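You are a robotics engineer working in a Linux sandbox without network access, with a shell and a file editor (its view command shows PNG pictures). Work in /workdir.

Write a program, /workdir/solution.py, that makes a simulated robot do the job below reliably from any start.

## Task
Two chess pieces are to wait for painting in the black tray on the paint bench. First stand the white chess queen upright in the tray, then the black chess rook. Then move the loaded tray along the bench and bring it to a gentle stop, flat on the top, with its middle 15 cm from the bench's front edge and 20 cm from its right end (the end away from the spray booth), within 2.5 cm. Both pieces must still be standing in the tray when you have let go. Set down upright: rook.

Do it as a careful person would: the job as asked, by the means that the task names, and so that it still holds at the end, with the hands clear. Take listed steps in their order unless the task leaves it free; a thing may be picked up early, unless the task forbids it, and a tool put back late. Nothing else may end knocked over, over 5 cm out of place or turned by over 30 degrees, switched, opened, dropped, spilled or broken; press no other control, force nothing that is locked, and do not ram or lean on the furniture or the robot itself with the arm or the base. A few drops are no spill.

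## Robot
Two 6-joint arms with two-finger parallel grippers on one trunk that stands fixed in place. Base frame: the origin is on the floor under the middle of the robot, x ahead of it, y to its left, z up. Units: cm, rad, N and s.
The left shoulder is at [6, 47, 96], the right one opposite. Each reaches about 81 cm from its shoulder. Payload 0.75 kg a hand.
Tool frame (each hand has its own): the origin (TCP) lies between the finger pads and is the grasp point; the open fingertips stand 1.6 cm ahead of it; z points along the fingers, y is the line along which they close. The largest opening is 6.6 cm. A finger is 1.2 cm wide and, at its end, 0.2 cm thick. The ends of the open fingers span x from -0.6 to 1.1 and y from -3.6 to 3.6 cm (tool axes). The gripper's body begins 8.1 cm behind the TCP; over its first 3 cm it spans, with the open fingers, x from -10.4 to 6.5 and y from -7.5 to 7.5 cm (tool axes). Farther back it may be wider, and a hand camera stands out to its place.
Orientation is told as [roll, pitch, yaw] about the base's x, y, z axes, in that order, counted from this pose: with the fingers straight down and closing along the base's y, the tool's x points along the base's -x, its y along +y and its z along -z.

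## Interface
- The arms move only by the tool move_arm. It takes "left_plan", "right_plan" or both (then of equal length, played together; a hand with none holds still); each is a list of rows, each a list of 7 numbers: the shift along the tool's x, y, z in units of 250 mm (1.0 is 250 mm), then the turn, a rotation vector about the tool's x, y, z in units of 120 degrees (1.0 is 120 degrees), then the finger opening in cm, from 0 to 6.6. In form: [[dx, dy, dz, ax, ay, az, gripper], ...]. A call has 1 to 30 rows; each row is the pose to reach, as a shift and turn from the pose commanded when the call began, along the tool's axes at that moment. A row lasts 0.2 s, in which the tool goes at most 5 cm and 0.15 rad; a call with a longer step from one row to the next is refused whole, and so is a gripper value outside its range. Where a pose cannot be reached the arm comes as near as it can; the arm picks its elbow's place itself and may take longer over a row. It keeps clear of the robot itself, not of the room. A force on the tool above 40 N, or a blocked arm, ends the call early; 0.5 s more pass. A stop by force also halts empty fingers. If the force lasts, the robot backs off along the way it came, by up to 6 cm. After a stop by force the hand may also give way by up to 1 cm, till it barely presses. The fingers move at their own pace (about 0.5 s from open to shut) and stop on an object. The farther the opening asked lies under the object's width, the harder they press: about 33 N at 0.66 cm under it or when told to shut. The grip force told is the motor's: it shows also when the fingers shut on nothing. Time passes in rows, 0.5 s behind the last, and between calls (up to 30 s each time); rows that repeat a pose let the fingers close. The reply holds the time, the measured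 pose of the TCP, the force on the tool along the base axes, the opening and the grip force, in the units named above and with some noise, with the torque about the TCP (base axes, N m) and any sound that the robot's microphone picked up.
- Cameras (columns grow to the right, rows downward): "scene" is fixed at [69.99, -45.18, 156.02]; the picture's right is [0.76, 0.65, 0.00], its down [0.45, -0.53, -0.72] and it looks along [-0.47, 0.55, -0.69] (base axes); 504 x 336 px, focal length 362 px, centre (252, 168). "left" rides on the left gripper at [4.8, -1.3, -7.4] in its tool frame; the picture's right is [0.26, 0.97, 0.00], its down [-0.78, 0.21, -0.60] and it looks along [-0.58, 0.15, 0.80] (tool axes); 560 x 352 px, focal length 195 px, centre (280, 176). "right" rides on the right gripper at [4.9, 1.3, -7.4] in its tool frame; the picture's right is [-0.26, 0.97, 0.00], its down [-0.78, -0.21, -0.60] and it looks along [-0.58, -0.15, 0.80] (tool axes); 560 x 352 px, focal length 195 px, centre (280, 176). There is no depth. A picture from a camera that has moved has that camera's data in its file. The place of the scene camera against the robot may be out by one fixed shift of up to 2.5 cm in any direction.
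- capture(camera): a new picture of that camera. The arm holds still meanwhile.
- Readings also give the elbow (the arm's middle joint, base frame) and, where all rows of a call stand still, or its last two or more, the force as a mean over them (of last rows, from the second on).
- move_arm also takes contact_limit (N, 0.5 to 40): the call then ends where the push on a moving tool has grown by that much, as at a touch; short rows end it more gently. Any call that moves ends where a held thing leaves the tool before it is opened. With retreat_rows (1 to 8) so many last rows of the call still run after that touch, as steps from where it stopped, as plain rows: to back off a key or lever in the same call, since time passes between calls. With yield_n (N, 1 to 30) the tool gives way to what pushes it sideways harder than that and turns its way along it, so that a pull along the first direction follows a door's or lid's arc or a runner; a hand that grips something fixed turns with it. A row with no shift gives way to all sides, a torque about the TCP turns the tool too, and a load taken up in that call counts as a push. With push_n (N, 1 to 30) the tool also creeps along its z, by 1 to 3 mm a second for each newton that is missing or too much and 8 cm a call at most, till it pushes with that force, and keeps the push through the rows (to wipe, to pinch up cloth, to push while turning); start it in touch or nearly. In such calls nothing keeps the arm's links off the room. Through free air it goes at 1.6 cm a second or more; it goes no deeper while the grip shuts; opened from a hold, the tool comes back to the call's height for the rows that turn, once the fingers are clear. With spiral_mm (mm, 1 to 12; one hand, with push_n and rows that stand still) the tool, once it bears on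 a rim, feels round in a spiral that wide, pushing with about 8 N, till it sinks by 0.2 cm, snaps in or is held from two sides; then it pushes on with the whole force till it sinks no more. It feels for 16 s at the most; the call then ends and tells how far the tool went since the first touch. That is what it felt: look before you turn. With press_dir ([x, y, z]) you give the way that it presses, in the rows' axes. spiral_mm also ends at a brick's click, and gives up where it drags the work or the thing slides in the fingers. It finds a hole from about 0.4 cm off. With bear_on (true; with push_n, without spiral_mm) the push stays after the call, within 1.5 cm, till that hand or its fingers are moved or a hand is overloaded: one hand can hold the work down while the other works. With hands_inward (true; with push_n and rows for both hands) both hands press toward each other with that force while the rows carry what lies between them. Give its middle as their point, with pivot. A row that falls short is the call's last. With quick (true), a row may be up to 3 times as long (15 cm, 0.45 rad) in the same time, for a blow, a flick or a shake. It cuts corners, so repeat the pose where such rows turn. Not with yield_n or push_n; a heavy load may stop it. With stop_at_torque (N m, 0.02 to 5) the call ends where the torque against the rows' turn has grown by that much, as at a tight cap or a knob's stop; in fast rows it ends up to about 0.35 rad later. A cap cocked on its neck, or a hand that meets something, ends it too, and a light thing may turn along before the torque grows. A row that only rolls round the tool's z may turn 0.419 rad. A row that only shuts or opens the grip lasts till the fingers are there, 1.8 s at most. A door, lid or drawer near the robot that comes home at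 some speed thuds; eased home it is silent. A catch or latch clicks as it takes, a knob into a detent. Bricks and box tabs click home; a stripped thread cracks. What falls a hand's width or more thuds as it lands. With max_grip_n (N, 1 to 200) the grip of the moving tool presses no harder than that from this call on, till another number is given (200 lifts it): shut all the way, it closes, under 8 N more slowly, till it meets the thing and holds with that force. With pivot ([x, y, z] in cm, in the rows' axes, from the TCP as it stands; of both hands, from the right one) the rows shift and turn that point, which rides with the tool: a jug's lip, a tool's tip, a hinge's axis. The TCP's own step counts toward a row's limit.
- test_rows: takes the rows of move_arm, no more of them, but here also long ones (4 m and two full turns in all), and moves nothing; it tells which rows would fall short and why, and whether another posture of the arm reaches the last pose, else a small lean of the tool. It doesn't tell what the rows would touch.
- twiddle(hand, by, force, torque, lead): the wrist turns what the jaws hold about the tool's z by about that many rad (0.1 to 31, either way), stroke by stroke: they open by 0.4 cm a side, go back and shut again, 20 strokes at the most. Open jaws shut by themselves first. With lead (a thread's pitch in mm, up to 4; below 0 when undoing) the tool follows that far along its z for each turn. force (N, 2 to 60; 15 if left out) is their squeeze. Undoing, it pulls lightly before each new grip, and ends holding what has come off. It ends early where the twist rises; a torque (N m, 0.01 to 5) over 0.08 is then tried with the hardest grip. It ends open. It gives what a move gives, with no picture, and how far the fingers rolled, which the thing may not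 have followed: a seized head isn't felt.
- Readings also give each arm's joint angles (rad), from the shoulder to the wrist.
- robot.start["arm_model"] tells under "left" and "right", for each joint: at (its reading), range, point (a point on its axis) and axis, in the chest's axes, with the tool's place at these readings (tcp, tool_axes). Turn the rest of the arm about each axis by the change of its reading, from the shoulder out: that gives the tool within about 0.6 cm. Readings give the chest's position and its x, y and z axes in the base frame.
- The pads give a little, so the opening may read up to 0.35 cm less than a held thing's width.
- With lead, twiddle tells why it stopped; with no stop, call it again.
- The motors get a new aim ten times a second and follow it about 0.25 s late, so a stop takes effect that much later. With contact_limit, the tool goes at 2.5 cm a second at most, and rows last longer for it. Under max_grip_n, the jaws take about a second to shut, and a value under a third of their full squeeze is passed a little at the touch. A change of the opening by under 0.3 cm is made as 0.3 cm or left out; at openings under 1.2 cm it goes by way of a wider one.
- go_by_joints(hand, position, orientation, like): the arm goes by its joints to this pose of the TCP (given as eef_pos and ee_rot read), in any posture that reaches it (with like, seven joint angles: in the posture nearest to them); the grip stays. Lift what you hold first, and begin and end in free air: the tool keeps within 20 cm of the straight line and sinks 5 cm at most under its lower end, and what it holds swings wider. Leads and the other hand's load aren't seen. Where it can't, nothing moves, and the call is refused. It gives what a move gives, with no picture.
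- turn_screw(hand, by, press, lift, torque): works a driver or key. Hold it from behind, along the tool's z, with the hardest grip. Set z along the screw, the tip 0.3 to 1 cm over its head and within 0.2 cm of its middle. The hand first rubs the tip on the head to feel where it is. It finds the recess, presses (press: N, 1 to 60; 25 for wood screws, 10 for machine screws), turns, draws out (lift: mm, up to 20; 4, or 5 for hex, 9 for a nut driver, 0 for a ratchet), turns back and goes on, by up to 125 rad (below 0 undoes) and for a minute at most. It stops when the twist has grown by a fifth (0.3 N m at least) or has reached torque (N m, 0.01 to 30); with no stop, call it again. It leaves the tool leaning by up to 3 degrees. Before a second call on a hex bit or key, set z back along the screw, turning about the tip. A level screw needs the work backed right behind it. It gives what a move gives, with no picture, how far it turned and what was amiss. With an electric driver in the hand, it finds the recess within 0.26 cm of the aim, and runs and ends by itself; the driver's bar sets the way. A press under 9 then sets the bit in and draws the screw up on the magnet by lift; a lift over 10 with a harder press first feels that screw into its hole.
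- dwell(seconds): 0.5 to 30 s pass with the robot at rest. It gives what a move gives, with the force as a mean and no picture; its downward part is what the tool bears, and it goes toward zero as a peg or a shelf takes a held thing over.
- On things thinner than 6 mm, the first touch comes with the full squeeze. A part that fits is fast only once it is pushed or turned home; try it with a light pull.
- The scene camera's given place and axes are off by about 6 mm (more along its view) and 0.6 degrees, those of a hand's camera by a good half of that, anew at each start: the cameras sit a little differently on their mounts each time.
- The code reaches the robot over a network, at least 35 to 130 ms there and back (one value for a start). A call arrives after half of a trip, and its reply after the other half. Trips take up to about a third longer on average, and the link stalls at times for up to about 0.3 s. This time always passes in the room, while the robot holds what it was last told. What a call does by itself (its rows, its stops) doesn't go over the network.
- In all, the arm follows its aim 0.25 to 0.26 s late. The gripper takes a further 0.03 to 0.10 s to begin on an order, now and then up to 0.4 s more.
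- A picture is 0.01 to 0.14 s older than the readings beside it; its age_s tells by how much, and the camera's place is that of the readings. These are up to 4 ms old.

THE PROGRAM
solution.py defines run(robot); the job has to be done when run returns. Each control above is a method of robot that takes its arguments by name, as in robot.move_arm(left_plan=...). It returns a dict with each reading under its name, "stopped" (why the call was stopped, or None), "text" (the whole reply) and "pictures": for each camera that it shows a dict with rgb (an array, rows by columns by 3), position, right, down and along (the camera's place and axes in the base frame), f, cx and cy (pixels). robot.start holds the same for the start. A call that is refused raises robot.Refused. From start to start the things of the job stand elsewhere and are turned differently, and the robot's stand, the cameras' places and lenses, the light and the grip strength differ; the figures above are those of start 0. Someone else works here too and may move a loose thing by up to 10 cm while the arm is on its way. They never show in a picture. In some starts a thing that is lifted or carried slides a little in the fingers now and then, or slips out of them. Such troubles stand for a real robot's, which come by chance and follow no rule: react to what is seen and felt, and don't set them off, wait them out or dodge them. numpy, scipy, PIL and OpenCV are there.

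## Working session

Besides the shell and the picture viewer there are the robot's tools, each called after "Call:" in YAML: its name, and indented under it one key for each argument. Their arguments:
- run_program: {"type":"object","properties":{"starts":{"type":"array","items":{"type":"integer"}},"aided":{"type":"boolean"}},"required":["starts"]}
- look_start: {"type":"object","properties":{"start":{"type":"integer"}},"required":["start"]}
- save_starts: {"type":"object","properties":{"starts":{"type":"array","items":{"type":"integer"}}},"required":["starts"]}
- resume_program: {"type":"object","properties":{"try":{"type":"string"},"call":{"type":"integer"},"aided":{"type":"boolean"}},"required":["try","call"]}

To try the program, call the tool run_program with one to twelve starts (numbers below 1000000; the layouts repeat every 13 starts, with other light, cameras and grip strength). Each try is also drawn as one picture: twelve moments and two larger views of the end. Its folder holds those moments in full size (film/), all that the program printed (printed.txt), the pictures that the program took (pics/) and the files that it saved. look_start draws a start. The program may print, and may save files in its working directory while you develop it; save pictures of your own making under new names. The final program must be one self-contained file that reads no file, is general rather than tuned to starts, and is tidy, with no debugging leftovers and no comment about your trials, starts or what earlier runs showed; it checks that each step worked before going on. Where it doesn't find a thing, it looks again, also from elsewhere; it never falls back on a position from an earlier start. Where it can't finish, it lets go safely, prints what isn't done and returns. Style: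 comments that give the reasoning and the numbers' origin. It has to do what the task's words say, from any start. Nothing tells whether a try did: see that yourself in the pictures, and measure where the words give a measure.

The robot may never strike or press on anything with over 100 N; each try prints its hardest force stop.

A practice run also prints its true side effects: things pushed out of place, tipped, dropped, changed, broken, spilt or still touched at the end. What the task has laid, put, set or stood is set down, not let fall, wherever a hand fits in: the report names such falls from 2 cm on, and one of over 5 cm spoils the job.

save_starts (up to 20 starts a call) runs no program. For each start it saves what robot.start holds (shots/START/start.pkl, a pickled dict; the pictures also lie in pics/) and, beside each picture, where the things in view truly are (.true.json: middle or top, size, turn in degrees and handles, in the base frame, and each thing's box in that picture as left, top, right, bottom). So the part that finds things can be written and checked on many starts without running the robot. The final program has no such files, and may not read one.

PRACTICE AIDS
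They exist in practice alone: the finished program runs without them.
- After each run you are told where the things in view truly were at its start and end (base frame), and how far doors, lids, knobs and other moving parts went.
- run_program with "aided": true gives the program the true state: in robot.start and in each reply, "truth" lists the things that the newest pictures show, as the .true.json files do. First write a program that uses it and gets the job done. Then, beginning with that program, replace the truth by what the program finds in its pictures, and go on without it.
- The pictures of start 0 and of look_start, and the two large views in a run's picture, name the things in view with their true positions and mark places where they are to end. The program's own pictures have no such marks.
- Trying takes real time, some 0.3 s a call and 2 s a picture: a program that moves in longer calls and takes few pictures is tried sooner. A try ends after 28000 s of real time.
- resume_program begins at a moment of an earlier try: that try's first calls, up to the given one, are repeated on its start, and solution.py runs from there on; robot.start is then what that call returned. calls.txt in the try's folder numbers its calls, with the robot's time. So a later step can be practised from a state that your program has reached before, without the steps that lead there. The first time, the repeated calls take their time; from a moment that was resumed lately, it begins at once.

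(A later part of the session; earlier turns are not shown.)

```bash
cd /workdir/dev; wc -l src/*; cat src/10_head.py src/20_geom.py src/50_arm.py
```

```text
   24 src/10_head.py
   87 src/20_geom.py
  125 src/30_view.py
  274 src/35_map.py
  231 src/40_things.py
  190 src/50_arm.py
   45 src/60_room.py
  193 src/70_scene.py
  140 src/75_plan.py
  347 src/80_job.py
 1656 total
"""Stand the queen, then the rook, in the black tray; then slide the tray to its place.

The hands are some degrees off their readings, so every hand picture is first located
against a map of the bench's wood grain. That gives the true pose of the hand, and the
outlines of the pieces, the tray and the bench are then fitted in the located pictures.
Lengths are in cm and angles in rad, in the base frame unless said otherwise.
"""
import itertools
from collections import Counter
from functools import partial

import cv2
import numpy as np
from scipy.optimize import least_squares
from scipy.spatial import cKDTree
from scipy.spatial.transform import Rotation

DEG = np.pi / 180
UP = np.array([0.0, 0.0, 1.0])

# Height of the bench top in the map: the usual 90 of a workbench. The survey measures each
# hand's height over the real top, so a few cm of difference only shift the map.
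TOP = 90.0


class Trouble(Exception):
    """A step did not work; the text says what was seen or felt."""


# ---------------------------------------------------------------------------- geometry

def turn(vector):
    return Rotation.from_rotvec(vector).as_matrix()


def turn_vector(matrix):
    return Rotation.from_matrix(matrix).as_rotvec()


def orthonormal(matrix):
    u, _, vt = np.linalg.svd(matrix)
    return u @ vt


def wrap(angle, period=2 * np.pi):
    return (angle + period / 2) % period - period / 2


def bearing(vector):
    return np.arctan2(vector[1], vector[0])


def level(heading):
    return np.array([np.cos(heading), np.sin(heading), 0.0])


class Pose:
    """A place and a matrix whose columns are the axes."""

    def __init__(self, place, axes=np.eye(3)):
        self.place, self.axes = np.array(place, float), axes

    def __call__(self, points):
        return np.asarray(points, float) @ self.axes.T + self.place

    def __matmul__(self, other):
        return Pose(self(other.place), self.axes @ other.axes)

    def inverse(self):
        return Pose(-self.place @ self.axes, self.axes.T)

    def shifted(self, shift):
        return Pose(self.place + shift, self.axes)

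    def changed(self, change):
        """Turned about its own place by change[:3] and shifted by change[3:]."""
        return Pose(self.place + change[3:], turn(change[:3]) @ self.axes)

    def change_to(self, other):
        return np.r_[turn_vector(other.axes @ self.axes.T), other.place - self.place]

    def toward(self, other, share):
        return self.changed(self.change_to(other) * share)


FINGERS_DOWN = np.diag([-1.0, 1.0, -1.0])


def hand_axes(heading, lean):
    """Jaws that close level, across the heading; the fingers lean forward along it."""
    return turn(heading * UP) @ turn([0.0, -lean, 0.0]) @ FINGERS_DOWN



def climb(score, spread, first=1500, rounds=10):
    """The change that scores best, found by a cloud of guesses that draws together.

    `score` marks a whole array of changes at once; `spread` is how far off each number may be.
    """
    chance = np.random.default_rng(0)
    guesses = chance.normal(size=(first, len(spread))) * spread
    guesses[0] = 0
    marks, keep = score(guesses), max(8, first // 80)
    for step in range(rounds):
        best = np.argsort(-marks)[:keep]
        guesses, marks = guesses[best], marks[best]
        one, two, three = guesses[chance.integers(keep, size=(3, 20 * keep))]
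        blur = chance.normal(size=one.shape) * spread * 0.1 * 0.8 ** step
        fresh = one + 0.4 * (two - three) + blur
        guesses, marks = np.vstack([guesses, fresh]), np.r_[marks, score(fresh)]
    return guesses[np.argmax(marks)], marks.max()

# -------------------------------------------------------------------------------- arms

ROW_TIME, MOST_ROWS, WIDE_OPEN = 0.2, 30, 6.6    # from the robot's description
MOST_STRAIN = 1.2    # on the scale of Arm.strain: 1.5 cm short of full stretch


class Link:
    """The robot and its newest readings."""

    def __init__(self, robot):
        self.robot, self.readings = robot, robot.start

    def call(self, control, **arguments):
        try:
            self.readings = getattr(self.robot, control)(**arguments)
        except self.robot.Refused as refusal:
            raise Trouble(f"the robot refused a move ({refusal})") from refusal
        return self.readings


class Arm:
    """One arm, moved in terms of where its hand truly is."""

    def __init__(self, link, name):
        self.link, self.name = link, name
        self.side = 1 if name == "left" else -1
        start = link.robot.start
        model = start["arm_model"][name]
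        chest = Pose(start["chest position"], orthonormal(np.array(start["chest axes"]).T))
        self.used = [i for i, (low, high) in enumerate(model["range"]) if high > low]
        self.at, self.limits, points, axes = (
            np.array(model[key])[self.used] for key in ("at", "range", "point", "axis"))
        self.pivots = chest(points)
        self.spins = axes @ chest.axes.T / np.linalg.norm(axes, axis=1, keepdims=True)
        self.tool = chest @ Pose(model["tcp"], orthonormal(np.array(model["tool_axes"]).T))
        self.shoulder = self.pivots[1]
        self.hand_length = np.linalg.norm(self.tool.place - self.pivots[4])
        self.upper_arm, self.forearm = np.linalg.norm(
            self.pivots[[2, 4]] - self.pivots[[1, 2]], axis=1)
        picture = start["pictures"][name]
        self.mount = self.told_mount = self.read().inverse() @ camera_pose(picture)
        self.error = np.zeros(6)    # from the pose as read to the true one
        self.lag = np.zeros(6)      # by how much each joint's command leads it now
        self.opening = WIDE_OPEN

    def read(self):
        readings = self.link.readings
        axes = Rotation.from_euler("xyz", readings[self.name + "_ee_rot"]).as_matrix()
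        return Pose(readings[self.name + "_eef_pos"], axes @ FINGERS_DOWN)

    def pose(self):
        return self.read().changed(self.error)

    def width(self):
        return self.link.readings[self.name + "_width"]

    def joints(self):
        return np.array(self.link.readings[self.name + "_joint angles"])[self.used]

    def forward(self, joints):
        """The tool's pose, and each joint's pivot and axis."""
        frame, pivots, spins = Pose(np.zeros(3)), [], []
        for pivot, spin, axes in zip(self.pivots, self.spins,
                                     turn(self.spins * (joints - self.at)[:, None])):
            pivots.append(frame(pivot))
            spins.append(frame.axes @ spin)
            frame = frame @ Pose(pivot - axes @ pivot, axes)
        return frame @ self.tool, np.array(pivots), np.array(spins)

    def solve(self, target, joints):
        """Joint angles for a pose as read, by damped least squares from the given ones."""
        weights = np.repeat([self.hand_length, 1.0], 3)
        for _ in range(40):
            tool, pivots, spins = self.forward(joints)
            miss = tool.change_to(target) * weights
            if np.linalg.norm(miss) < 0.002:
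                break
            rate = np.hstack([spins, np.cross(spins, tool.place - pivots)]) * weights
            joints = joints + np.clip(
                np.linalg.solve(rate @ rate.T + 0.1 * np.eye(6), rate @ miss), -0.3, 0.3)
        return joints

    def span(self, pose):
        """From the shoulder to the wrist."""
        return pose(-self.hand_length * UP) - self.shoulder

    def friction(self, pose):
        """How far friction holds each joint behind its command, from the shoulder out.

        It is half of the dead band between commands and readings. That of the joint that lifts
        the whole arm grows with its load, and so with the reach.
        """
        lifting = np.interp(np.linalg.norm(self.span(pose)[:2]), [15, 38], [0.66, 1.1])
        return np.array([0.12, lifting, 0.45, 0.15, 0.25, 0.15]) * DEG

    def twist(self, pose):
        """How far the hand's heading is turned from the direction in which the arm reaches."""
        return wrap(bearing(pose.axes[:, 1]) - np.pi / 2 - bearing(self.span(pose)))

    def strain(self, pose):
        """How near a pose is to the arm's limits: 0 at ease, and about 1 close to them."""
        span = self.span(pose)
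        length, heading = np.linalg.norm(span), bearing(span)
        # The last 2.5 cm of stretch take so much torque that the force reading nears its stop.
        stretch = 1 - (self.upper_arm + self.forearm - 2.5 - length) / 5
        if stretch > MOST_STRAIN or length < 25:
            return np.inf
        slope = np.arcsin(span[2] / length) - np.arccos(
            (length ** 2 + self.forearm ** 2 - self.upper_arm ** 2) / (2 * length * self.forearm))
        bend = np.arccos((level(heading) * np.cos(slope) + UP * np.sin(slope)) @ pose.axes[:, 2])
        return max(0, stretch, 1 - (self.limits[4, 1] - 0.15 - bend) / 0.3,
                   abs(self.twist(pose)) / (95 * DEG))

    def play(self, poses, **options):
        """One call through these true poses; returns why it stopped, or None.

        A joint that turns round has to cross its dead band first, which would drop or raise
        the hand by up to 2 cm. So each row's command leads each joint by its friction lag.
        """
        def command(aim):
            return aim.changed(self.forward(joints)[0].change_to(self.forward(joints + lag)[0]))

        behind = turned_at = joints = self.solve(self.read(), self.joints())
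        lag, rows = self.lag, []
        origin = command(self.read()).inverse()
        for aim in (pose.changed(-self.error) for pose in poses):
            joints, friction = self.solve(aim, joints), self.friction(aim)
            moving = np.abs(joints - behind) > 0.04 * DEG    # less is lost in the readings
            turned_at = np.where(moving & ((joints - behind) * lag < 0), behind, turned_at)
            lag = np.where(moving, np.sign(joints - behind) * friction, lag)
            behind = np.where(moving, joints, behind)
            step = origin @ command(aim)
            row = [*step.place / 25, *turn_vector(step.axes) / (120 * DEG), self.opening]
            rows.append([float(value) for value in row])
        stopped = self.link.call("move_arm", **{self.name + "_plan": rows}, **options)["stopped"]
        reached = self.solve(self.read(), self.joints())
        followed = (reached - turned_at) * np.sign(lag) > 0.1 * DEG
        stuck_lag = np.clip(joints + lag - reached, -friction, friction)
        # A stop takes the command back to about where the hand is.
        self.lag = np.zeros(6) if stopped else np.where(followed, lag, stuck_lag)
        return stopped

    def glide(self, target, speed=8.0, **options):
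        """A straight move that starts and ends softly; returns why it stopped, or None."""
        start = self.pose()
        change = start.change_to(target)
        # A mean of 0.27 rad/s peaks at 0.08 rad a row, and the lags may add 0.065 to that.
        seconds = max(np.linalg.norm(change[3:]) / speed, np.linalg.norm(change[:3]) / 0.27)
        count = max(2, int(np.ceil(seconds / ROW_TIME)) + 1)
        if count > MOST_ROWS:
            return (self.glide(start.toward(target, 0.5), speed, **options)
                    or self.glide(target, speed, **options))
        shares = np.arange(1, count + 1) / count
        return self.play([start.toward(target, s * s * (3 - 2 * s)) for s in shares], **options)

    def go(self, target, speed=8.0, within=np.inf):
        """Move through free air, and mend what friction leaves, down to `within`."""
        for tries_left in range(3, -1, -1):
            stopped = self.glide(target, speed)
            if not stopped:
                if np.linalg.norm(self.pose().place - target.place) < within:
                    break
            # Near full stretch, the joints' friction alone can read as 40 N and stop the arm.
            elif not (tries_left and "force" in stopped and self.strain(self.pose()) > 0.7):
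                raise Trouble(f"the {self.name} arm was stopped: {stopped}")

    def hold_still(self, count, **options):
        rows = [[0.0] * 6 + [self.opening]] * count
        self.link.call("move_arm", **{self.name + "_plan": rows}, **options)

    def set_jaws(self, opening, **options):
        self.opening = float(opening)
        self.hold_still(3, **options)

    def touch_down(self):
        """Let the hand sink with a light push, until what it holds is borne from below.

        Joint friction hides so light a touch in the force reading; it shows in that the hand
        sinks no more. Under 3 N, the push is too weak to get past that friction surely.
        """
        for _ in range(8):
            before = self.pose()
            self.hold_still(9, push_n=3.0, press_dir=(-UP @ before.axes).tolist())
            self.lag = self.friction(before) * [0, 1, 1, 0, 0, 0]    # these two joints bear down
            note(f"touch {self.pose().place - before.place} F {self.link.readings[self.name + '_mean force']} w {self.width()}")
            if self.pose().place[2] > before.place[2] - 0.1:
                return
        raise Trouble(f"the {self.name} hand meets nothing below it")
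```

```bash
cd /workdir/dev; cat src/60_room.py src/75_plan.py
```

```text
# ------------------------------------------------------------------------ room to move in

def hand_points(width):
    """Points on the fingers and on the front of the gripper's body, in tool axes."""
    back = np.arange(0, 8, 0.6)[:, None]
    near, far = TIP_NEAR + back * EDGE_NEAR, TIP_FAR + back * EDGE_FAR
    edges = np.vstack([near, far, near * [1, 0, 1], far * [1, 0, 1] + near * [0, 1, 0]])
    body = np.array(list(itertools.product(
        np.linspace(-10.4, 6.5, 12), np.linspace(-7.5, 7.5, 11), (-8.1, -11.0))))
    return np.vstack([on_finger(edges, -1, width), on_finger(edges, 1, width), body])


def solid_points(thing):
    """Points on a thing's surface; for the tray, on its walls alone."""
    return thing.rings[::2, ::3].reshape(-1, 3)


def clutter(views, on_top, things):
    """Points in whatever else stands on the bench: where no view sees wood through it."""
    solid, points = on_top.copy(), []
    wholes = {view: view.free for view in views}
    frees = {view: view.uncovered(things, 9) for view in views}
    for height in np.arange(0.5, 12, 0.75):
        wood, weights = overhead(wholes, lambda view: view.wood, height)
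        shown = overhead(wholes, frees.get, height)[0] > 0.5
        solid &= (shown & (weights > 0)).any(0) & ~((wood > 0.5) & (weights > 0)).any(0)
        # Specks under a cm across are stains and seams.
        solid = cv2.morphologyEx(solid.astype(np.uint8), cv2.MORPH_OPEN, np.ones((4, 4))) > 0
        points.append(GRID[::2, ::2][solid[::2, ::2]] + height * UP)
    return np.vstack(points)


class Room:
    """What a hand, and what it holds, has to keep away from."""

    def __init__(self, clouds, things):
        points = [np.zeros((1, 3)), *clouds] + [t.pose(solid_points(t)) for t in things]
        self.tree = cKDTree(np.vstack(points))

    def gaps(self, poses, points):
        """The least distance that these points of the hand keep in each pose, up to 3 cm."""
        placed = np.array([pose(points) for pose in poses])
        return self.tree.query(placed, distance_upper_bound=3.0)[0].min(1).clip(0, 3)


# -------------------------------------------------------------------------------- planning

PAD = np.array([0.22, 0.0, 0.0])    # the middle of the pads, in tool axes
LOOK_BACK = 7.0       # the hand comes and goes along its fingers, from this far back
LOOK_HEIGHT = 12.0    # fingers this high are well over the tray and the pieces
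PIECE_OPENING = 4.6   # 1.3 cm to spare on each side of a head, and slim enough between pieces
LYING_OPENING = 3.2   # a lying piece cannot be knocked over, and may be close to a wall
WALL_OPENING = 2.6    # 1 cm to spare on each side of the tray's wall
MOST_SLIDE = 1.6      # a piece may slide in the fingers; by more, its head is past their tips
CARRY_HEIGHT = TRAY_HEIGHT + MOST_SLIDE    # low, but surely over the rim
LEAST_GAP = 0.6
LEANS = np.array([5, 15, 25, 35, 45, 55, 62, 68]) * DEG
# To stand a lying piece up, the hand has to pitch by 95 degrees. From the outer two of these
# leans, its body keeps 2.5 cm over the bench both before and after.
LYING_LEANS = np.array([-33, -15, 5, 25, 47]) * DEG


def backed(hand, distance=LOOK_BACK):
    return hand.shifted(-distance * hand.axes[:, 2])


def lean_of(hand):
    return np.arctan2(-hand.axes[2, 0], -hand.axes[2, 2])


def opening_for(piece):
    return PIECE_OPENING if piece.upright() else LYING_OPENING


def cheapest(options):
    """Of pairs of cost and plan, the one that costs least."""
    return min(options, key=lambda option: option[0], default=(np.inf, None))


def cost_of(arm, room, hand, width, lift=CARRY_HEIGHT):
    """How awkward it is to work in this pose and to come and go; infinite if it can't be done."""
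    poses = [hand, backed(hand, LOOK_BACK / 2), backed(hand), hand.shifted(lift * UP)]
    strain = max(arm.strain(pose) for pose in poses)
    if strain > MOST_STRAIN:
        return np.inf
    points = hand_points(width)
    gap = room.gaps(poses, points).min()
    if gap < LEAST_GAP or hand(points[points[:, 2] < -4])[:, 2].min() < TOP + 1:
        return np.inf
    # At 25 degrees of lean the camera sees a piece from the side, and the body is still high.
    off = abs(lean_of(hand) / DEG - 25)
    return strain ** 2 + (3 - gap) ** 2 / 3 + (off / 40) ** 2 + min((off / 27) ** 6, 2)


def grips(piece, lean):
    """Poses of a hand with this lean that have the piece's head between the pads."""
    head, floor = piece.pose(piece.head * UP), piece.pose(piece.rings)[..., 2].min()
    along = bearing(piece.pose.axes[:, 2])
    for heading in np.arange(24) * 15 * DEG if piece.upright() else (along, along + np.pi):
        axes = hand_axes(heading, lean)
        hand = Pose(head - axes @ PAD, axes)
        # The tips stay 0.25 cm over the floor. A flat hand is for reaching far, and gains
        # 0.8 cm more by gripping with the tips.
        too_deep = (floor + 0.25 - hand([TIP_NEAR, TIP_FAR])[:, 2].min()) / np.cos(lean)
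        yield backed(hand, max(too_deep, 0.8 * (lean > 60 * DEG)))


def plan_put(arm, room, piece, hold, places, tilt):
    """The cost, and the hand's pose for setting the held piece down at one of the places.

    A piece that is laid down gets its head toward the robot, as far as the wrist can turn it:
    the arms can stand it up only if it points within some 80 degrees of that.
    """
    hands = [(0.3 * rank + (4 * abs(spin - np.pi) if tilt else 0),
              piece.resting(place, spin, tilt) @ hold.inverse())
             for rank, place in enumerate(places) for spin in np.arange(24) * 15 * DEG]
    return cheapest((extra + cost_of(arm, room, hand, PIECE_OPENING), hand)
                    for extra, hand in hands)


def plan_move(arms, room, piece, places, tilt):
    """The cost, and the easiest arm and grip for bringing a piece to one of the places."""
    plans = []
    for arm, lean in itertools.product(arms, LEANS if piece.upright() else LYING_LEANS):
        cost, pick = cheapest((cost_of(arm, room, hand, opening_for(piece)), hand)
                              for hand in grips(piece, lean))
        if cost < np.inf:
            cost += plan_put(arm, room, piece, pick.inverse() @ piece.pose, places, tilt)[0]
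            plans.append((cost, (arm, pick)))
    return cheapest(plans)


def plan_slide(arms, scene, way):
    """The cost, and the easiest arm and pinch on the middle of a wall to slide the tray so."""
    tray, plans = scene.tray.pose, []
    with_pieces, without = scene.room(scene.tray), scene.room(*scene.things)
    for arm, quarter, side, lean in itertools.product(arms, range(4), (-1, 1), LEANS[:5]):
        axes = hand_axes(quarter * np.pi / 2, lean)
        wall = side * axes[:, 1] * (np.array([TRAY_WIDTH, TRAY_LENGTH, 0]) - TRAY_WALL) / 2
        # The tips go 1.7 cm down the wall, which leaves 0.9 cm over the tray's floor.
        tips = wall + (TRAY_HEIGHT - 1.7 + 0.5 * np.sin(lean)) * UP
        pinch = tray @ Pose(tips - axes @ (TIP_NEAR + TIP_FAR) / 2, axes)
        cost = (cost_of(arm, with_pieces, pinch, WALL_OPENING, 0)
                + cost_of(arm, without, pinch.shifted(way), WALL_OPENING, 0))
        # Off the line of the tray's middle, the drag would twist the wall in the pads.
        lever = abs(np.cross(tray.axes @ wall, way)[2]) / np.linalg.norm(way)
        plans.append((cost + lever / 8, (arm, pinch)))
    return cheapest(plans)


def plan_lookouts(arm, point):
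    """The cost, and the arm with the poses from which it sees a place steeply from three sides."""
    sides, spot = [], np.r_[point[:2], TOP]
    for heading in bearing(spot - arm.shoulder) + np.array([-50, 0, 50]) * DEG:
        poses = [backed(Pose(spot, hand_axes(heading, lean)), LOOK_HEIGHT / np.cos(lean))
                 for lean in LEANS[1:6]]
        sides.append(cheapest((arm.strain(pose) ** 2 + 2 * lean_of(pose), pose)
                              for pose in poses if arm.strain(pose) < 0.8))
    cost = sum(min(cost, 5) for cost, _ in sides) + np.linalg.norm(arm.pose().place - spot) / 40
    return cost, (arm, [pose for _, pose in sides if pose])


def plan_path(arm, room, end, points, lifts, allowed=lambda _: True):
    """Waypoints to a pose: the straight way, or a higher one, or one round a corner."""
    start, plans = arm.pose(), []
    aside = np.cross(UP, level(bearing(end.place - start.place)))
    middle = start.toward(end, 0.5)
    # In a wide turn, the shorter way round may lead through the wrist's stop.
    wide = np.linalg.norm(start.change_to(end)[:3]) > 100 * DEG
    if wide:
        heading = bearing(middle.place - arm.shoulder) + (arm.twist(start) + arm.twist(end)) / 2
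        middle.axes = hand_axes(heading, (lean_of(start) + lean_of(end)) / 2)
    for lift, swerve in itertools.product(lifts, (0, -4, 4, -8, 8, -13, 13)):
        way = [start, start.shifted(lift * UP), middle.shifted(lift * UP + swerve * aside),
               end.shifted(lift * UP), end]
        poses = [a.toward(b, share) for a, b in zip(way, way[1:])
                 for share in np.arange(0, 1, 1 / np.linalg.norm(b.place - a.place).clip(1))]
        if swerve == lift == 0 or (allowed(way[2]) and max(map(arm.strain, poses[1:])) < np.inf):
            # Each cm of the way counts by how much nearer than 2.5 cm it comes to anything.
            near = np.sum((2.5 - room.gaps(poses, points)).clip(0) ** 4) / 10
            plans.append((near + 0.7 * lift + 0.1 * abs(swerve),
                          list(itertools.compress(way[1:], [lift, swerve or wide, lift, True]))))
    return cheapest(plans)[1]
```

```bash
cd /workdir/dev; cat src/80_job.py
```

```text
# --------------------------------------------------------------------------------- the job

# Where the left hand takes its first pictures (x, y, height over the top, heading in degrees);
# the right hand mirrors them. They overlap, and the last two look out over the bench's edges.
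SURVEY = [(24, 28, 21, -35), (27, 12, 20, -35), (41, 14, 17, -35), (45, 20, 17, -80)]
PARK = (22, 36, 20, -35)
# Further places to look at for a missing thing, from the top's front right corner.
ELSEWHERE = [(12, 20, 0), (12, 45, 0), (28, 12, 0), (28, 35, 0)]
GRIP_FORCE = 20.0    # N; firm enough to drag the tray, far from harming solid plastic
# What the opening reads on a piece's head (1.8 to 2 cm thick) and on the tray's wall (0.5).
ON_HEAD, ON_WALL = (1.1, 2.4), (0.15, 1.1)
NEAR_ENOUGH = 0.8    # of the task's 2.5 cm, the rest is kept for errors in measuring
# The job takes 3 to 5 steps when nothing goes wrong, and each piece that falls costs 3 more.
MOST_STEPS, MOST_TROUBLES = 50, 15
# A fit on a useless picture can also fail in its sums; that too calls for a new look.
SETBACKS = (Trouble, ValueError, IndexError, cv2.error)


class Job:
    def __init__(self, robot):
        self.robot, self.link = robot, Link(robot)
        self.arms = [Arm(self.link, name) for name in ("left", "right")]
        self.scene = Scene(self.arms)
        self.sure = False    # whether the scene has been seen since the last trouble
        self.alarms = []     # places at which a thing was missed

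    # Looking

    @staticmethod
    def station(arm, x, y, height, heading):
        return Pose([x, arm.side * y, TOP + height], hand_axes(arm.side * heading * DEG, 10 * DEG))

    def picture(self, arm):
        return View(self.robot.capture(camera=arm.name)["pictures"][arm.name], arm)

    def look(self, arm):
        """A picture, which also tells where the hand truly is."""
        view = self.picture(arm).classify()
        if self.scene.map.locate(view):
            arm.error = view.error
        view.backdrop = self.scene.map.backdrop(view)
        return view

    def look_from(self, arm, poses):
        views = []
        for pose in poses:
            self.travel(arm, pose)
            if arm.opening < WIDE_OPEN:
                arm.set_jaws(WIDE_OPEN)
            views.append(self.look(arm))
        return views

    def inspect(self, point):
        return self.look_from(*cheapest(plan_lookouts(arm, point) for arm in self.arms)[1])

    def first_views(self, farther):
        """Pictures from the stations, moved so much farther out; the map is made of them."""
        for arm in self.arms:
            arm.error = np.zeros(6)
            hand = arm.pose()
            arm.set_jaws(WIDE_OPEN)
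            arm.go(Pose([PARK[0], hand.place[1], TOP + PARK[2]], hand.axes), 12)
            arm.go(self.station(arm, *PARK), 12)
        views = []
        for arm in self.arms:
            own = []
            for x, *rest in SURVEY:
                arm.go(self.station(arm, x + farther, *rest), 12)
                own.append(self.picture(arm))
            arm.go(self.station(arm, *PARK), 12)
            calibrate_mount(arm, own)
            views += [view.classify() for view in own]
        self.scene.chart(views[:len(SURVEY)], views[len(SURVEY):])
        for view in views[::-1]:
            view.arm.error, view.backdrop = view.error, self.scene.map.backdrop(view)
        note(f"corner {self.scene.corner.place} {bearing(self.scene.corner.axes[:, 0]) / DEG:.1f}")
        return views

    def survey(self, attempt):
        """Find all things, and whatever else stands on the bench, from the stations."""
        if self.scene.clutter is None:    # till all was found once, the map may be at fault
            self.scene = Scene(self.arms)
        scene = self.scene
        if scene.corner is None:
            views = self.first_views(3 * (attempt % 3))
        else:
            views = [view for arm in self.arms for view in self.look_from(
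                arm, [self.station(arm, *station) for station in SURVEY])]
        faint = scene.rook.pose and scene.black_on_black(scene.rook)
        self.take_stock(scene.things, views + (self.inspect(scene.rook.middle()) if faint else []))
        scene.clutter = clutter(views, scene.map.on_top, scene.things)

    def take_stock(self, things, views):
        """Measure things anew in these views; while one is missing, add views from elsewhere."""
        scene = self.scene
        missing = scene.missing(things, views)
        likely = [thing.middle() for thing in dict.fromkeys([*missing, scene.tray]) if thing.pose]
        for place, arm in itertools.product([*likely, *scene.corner(ELSEWHERE)], self.arms):
            if not missing:
                return
            fresh = self.look_from(*plan_lookouts(arm, place)[1])
            if fresh:
                views = views + fresh
                missing = scene.missing(missing, views)
        for thing in missing:
            # As it is nowhere else, a fainter likeness at its last place will do.
            if not (thing.pose and scene.follow(thing, views, least=POOR_MARK)):
                raise Trouble(f"the {thing.name} is not to be seen")

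    def alarm(self, thing):
        """Give up the step, unless a survey since the same alarm has found the thing in place."""
        if all(np.linalg.norm(thing.middle() - place) > 1 for place in self.alarms):
            self.alarms.append(thing.middle())
            raise Trouble(f"the {thing.name} is not where it was")

    def check(self, arm, but=None):
        """A look in which no thing may have moved; someone else works here too."""
        view = self.look(arm)
        for thing in self.scene.others(but):
            if self.scene.has_moved(thing, view):
                self.alarm(thing)
        return view

    def aim_at(self, piece, arm, cm):
        """Measure a piece right before the hand, where the camera sees it best.

        The hand's shadow halves the contrast with the wood there, so a lower mark will do.
        """
        scene, view = self.scene, self.check(arm, but=piece)
        if not (scene.black_on_black(piece) or scene.follow(piece, [view], cm, POOR_MARK)):
            self.alarm(piece)

    # Moving

    def travel(self, arm, target):
        """Take the empty hand to a pose, with the other one out of the way."""
        other = self.arms[arm is self.arms[0]]
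        for mover, end in ((other, self.station(other, *PARK)), (arm, target)):
            if mover is arm or np.linalg.norm(other.pose().place - end.place) > 5:
                for pose in plan_path(mover, self.scene.room(), end, hand_points(mover.opening),
                                      (0, 2, 4, 7)):
                    mover.go(pose, 12)

    def grip(self, arm, widths, what):
        arm.set_jaws(0, max_grip_n=GRIP_FORCE)
        note(f"grip {arm.width()}")
        if not widths[0] < arm.width() < widths[1]:
            raise Trouble(f"the jaws shut to {arm.width():.1f} cm on {what}")

    def release(self, arm):
        """Open the jaws no wider than there is room for, and draw the hand back and up."""
        arm.set_jaws(arm.opening or (WALL_OPENING if arm.width() < ON_WALL[1] else PIECE_OPENING))
        if arm.pose().place[2] < TOP + LOOK_HEIGHT - 4:
            arm.go(backed(arm.pose()), 6)
            self.look(arm)
        rise = TOP + LOOK_HEIGHT - 2 - arm.pose().place[2]
        if rise > 0.5:
            arm.go(arm.pose().shifted(rise * UP), 8)

    def pick_up(self, piece, arm, pick):
        """Grip a piece; returns its pose in the hand."""
        hold = pick.inverse() @ piece.pose
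        self.travel(arm, backed(pick))
        arm.set_jaws(opening_for(piece))
        self.aim_at(piece, arm, 0.6)
        arm.go(piece.pose @ hold.inverse(), 6, 0.25)
        self.aim_at(piece, arm, 0.3)
        miss = arm.pose().place - (piece.pose @ hold.inverse()).place
        note(f"at pick {miss} F {self.link.readings[arm.name + '_force']}")
        if np.linalg.norm(miss) > 1.0:
            raise Trouble(f"the hand has missed the {piece.name}")
        hold = arm.pose().inverse() @ piece.pose
        hold.place[1] -= hold(piece.head * UP)[1]    # the jaws draw it to their middle
        self.grip(arm, ON_HEAD, f"the {piece.name}")
        return hold

    def carry(self, piece, arm, hold, put):
        """Take the held piece to above the place where the hand has this pose."""
        scene = self.scene

        def lifted(hand):
            lowest = (hand @ hold)(piece.rings)[..., 2].min()
            return hand.shifted((TOP + CARRY_HEIGHT - lowest) * UP)

        arm.go(lifted(arm.pose()), 5, 0.4)
        points = np.vstack([hand_points(arm.width()), hold(solid_points(piece))])
        for pose in plan_path(arm, scene.room(piece), lifted(put), points, (0, 2.5),
                              lambda hand: scene.inside_edges(hand.place) > 5):
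            self.still_held(piece, arm)
            arm.go(pose, 7)
        self.still_held(piece, arm)

    def still_held(self, piece, arm):
        if arm.width() < ON_HEAD[0]:
            raise Trouble(f"the {piece.name} has slipped out of the fingers")

    def set_down(self, piece, arm, hold, put):
        """The last of the way goes by feel, as the piece may hang lower than it was gripped."""
        arm.go(put.shifted(MOST_SLIDE * UP), 4)
        arm.touch_down()
        note(f"down at {arm.pose().place - put.place}")
        self.scene.let_rest(piece, arm.pose() @ hold)
        self.release(arm)

    def move_piece(self, piece, arm, pick, places, tilt=0.0):
        scene = self.scene
        note(f"plan {piece.name} {arm.name} lean {lean_of(pick) / DEG:.0f} head {bearing(pick.axes[:, 1]) / DEG - 90:.0f} strain {arm.strain(pick):.2f} tilt {tilt:.1f}")
        planned = pick.inverse() @ piece.pose
        put = plan_put(arm, scene.room(piece), piece, planned, places, tilt)[1]
        hold = self.pick_up(piece, arm, pick)
        pick, put = arm.pose(), put @ planned @ hold.inverse()
        note(f"put lean {lean_of(put) / DEG:.0f} head {bearing(put.axes[:, 1]) / DEG - 90:.0f} strain {arm.strain(put):.2f} at {(put @ hold).place}")
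        try:
            self.carry(piece, arm, hold, put)
            piece.pose = arm.pose() @ hold
            self.check(arm, but=piece)
        except Trouble:
            scene.let_rest(piece, arm.pose() @ hold)
            if arm.width() > ON_HEAD[0]:    # where it came from, there is room for it
                self.carry(piece, arm, hold, pick)
                self.set_down(piece, arm, hold, pick)
            raise
        self.set_down(piece, arm, hold, put)
        near = [thing for thing in scene.things if scene.inside_tray(piece.middle()) > 0
                and scene.inside_tray(thing.middle()) > 0] or [piece]
        self.take_stock(near, self.inspect(piece.middle()))

    def bring(self, piece):
        """One move of the piece toward standing in the tray.

        It goes by way of the bare bench if it is lying, or if that makes both moves much easier.
        """
        scene, room = self.scene, self.scene.room(piece)
        spare = scene.free_places(piece, lambda place: max(
            np.linalg.norm(place - arm.shoulder) for arm in self.arms))
        if not piece.upright():
            ways = [(0.0, spare, 0.0), (20.0, spare, LYING)]
        elif spare and np.linalg.norm(spare[0] - piece.pose.place) > 6:
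            ways = [(0.0, scene.slots(piece), 0.0), (2.0, spare, 0.0)]
        else:
            ways = [(0.0, scene.slots(piece), 0.0)]
        least, best = np.inf, None
        for extra, places, tilt in ways:
            if extra < least:
                cost, plan = plan_move(self.arms, room, piece, places, tilt)
                note(f"way {extra} cost {cost:.2f}")
                if cost + extra < least:
                    least, best = cost + extra, (*plan, places, tilt)
        if best is None:
            raise Trouble(f"no hand can get at the {piece.name}")
        self.move_piece(piece, *best)

    def slide_tray(self):
        """Pinch a wall and slide the tray: on the top it stays level and cannot be dropped."""
        scene, tray = self.scene, self.scene.tray
        for share in (1, 0.75, 0.5, 0.25):    # a part of the way, if no one arm reaches it all
            way = scene.tray_miss() * share
            cost, (arm, pinch) = plan_slide(self.arms, scene, way)
            if cost < np.inf:
                break
        else:
            raise Trouble("no hand can get at the tray")
        note(f"slide {arm.name} way {way} cost {cost:.2f} lean {lean_of(pinch) / DEG:.0f} head {bearing(pinch.axes[:, 1]) / DEG - 90:.0f} at {pinch.place - tray.pose.place}")
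        self.travel(arm, backed(pinch))
        arm.set_jaws(WALL_OPENING)
        self.check(arm)
        arm.go(pinch, 5, 0.25)
        self.grip(arm, ON_WALL, "the tray's wall")
        note(f"at pinch {arm.pose().place - pinch.place}")
        # Along the wall it is held where the hand has got to; across, the jaws centre it.
        off = (pinch.inverse() @ arm.pose()).place * [1, 0, 1]
        pinch = Pose(pinch(off), arm.pose().axes)
        points = np.vstack([hand_points(arm.width()), (pinch.inverse() @ tray.pose)(
            solid_points(tray))])
        try:
            for pose in plan_path(arm, scene.room(*scene.things), pinch.shifted(way), points, (0,),
                                  lambda hand: scene.inside_edges(hand(points)).min() > 0):
                arm.go(pose, 6)
            note(f"slid {arm.pose().place - pinch.shifted(way).place} F {self.link.readings[arm.name + '_force']} w {arm.width()}")
            arm.touch_down()
        finally:
            for thing in scene.things:
                thing.pose = thing.pose.shifted((arm.pose().place - pinch.place) * [1, 1, 0])
        self.release(arm)
        self.take_stock(scene.things, self.inspect(tray.middle()))

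    # The whole

    def to_do(self):
        """The steps that are still open, in the task's order, each in words and as a call."""
        scene = self.scene
        steps = [(f"stand the {piece.name} in the tray", partial(self.bring, piece))
                 for piece in (scene.queen, scene.rook)
                 if not (piece.pose and scene.stands_in_tray(piece))]
        if not scene.tray.pose or np.linalg.norm(scene.tray_miss()) > NEAR_ENOUGH:
            steps.append(("move the tray to its place", self.slide_tray))
        return steps

    def free_hands(self):
        """Lower what is still held until it rests, let go, and take the hands clear."""
        for arm in self.arms:
            if arm.opening == 0 and arm.width() > ON_WALL[0]:
                arm.touch_down()
            if arm.opening == 0 or arm.pose().place[2] < TOP + LOOK_HEIGHT - 2:
                self.release(arm)

    def work(self):
        """Step by step, each checked by a look; after any trouble, look at everything anew."""
        troubles = 0
        for _ in range(MOST_STEPS):
            try:
                if not self.sure:
                    self.free_hands()
                    self.survey(troubles)
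                    self.sure = True
                steps = self.to_do()
                if not steps:
                    return
                steps[0][1]()
            except SETBACKS as trouble:
                note(f"trouble {trouble!r}")
                print(f"Setback: {trouble}.")
                troubles, self.sure = troubles + 1, False
                if troubles == MOST_TROUBLES:
                    return

    def finish(self):
        """Take the hands clear, and tell how far the job has got."""
        try:
            self.free_hands()
            for arm in self.arms:
                self.travel(arm, self.station(arm, *PARK))
        except SETBACKS as trouble:
            print(f"The hands could not be parked: {trouble}.")
        steps = self.to_do()
        for words, _ in steps:
            print(f"Not done: {words}.")
        if not steps:
            print("Done." if self.sure else "Not done: the last check of the tray and the pieces.")


def run(robot):
    job = Job(robot)
    job.work()
    job.finish()
```

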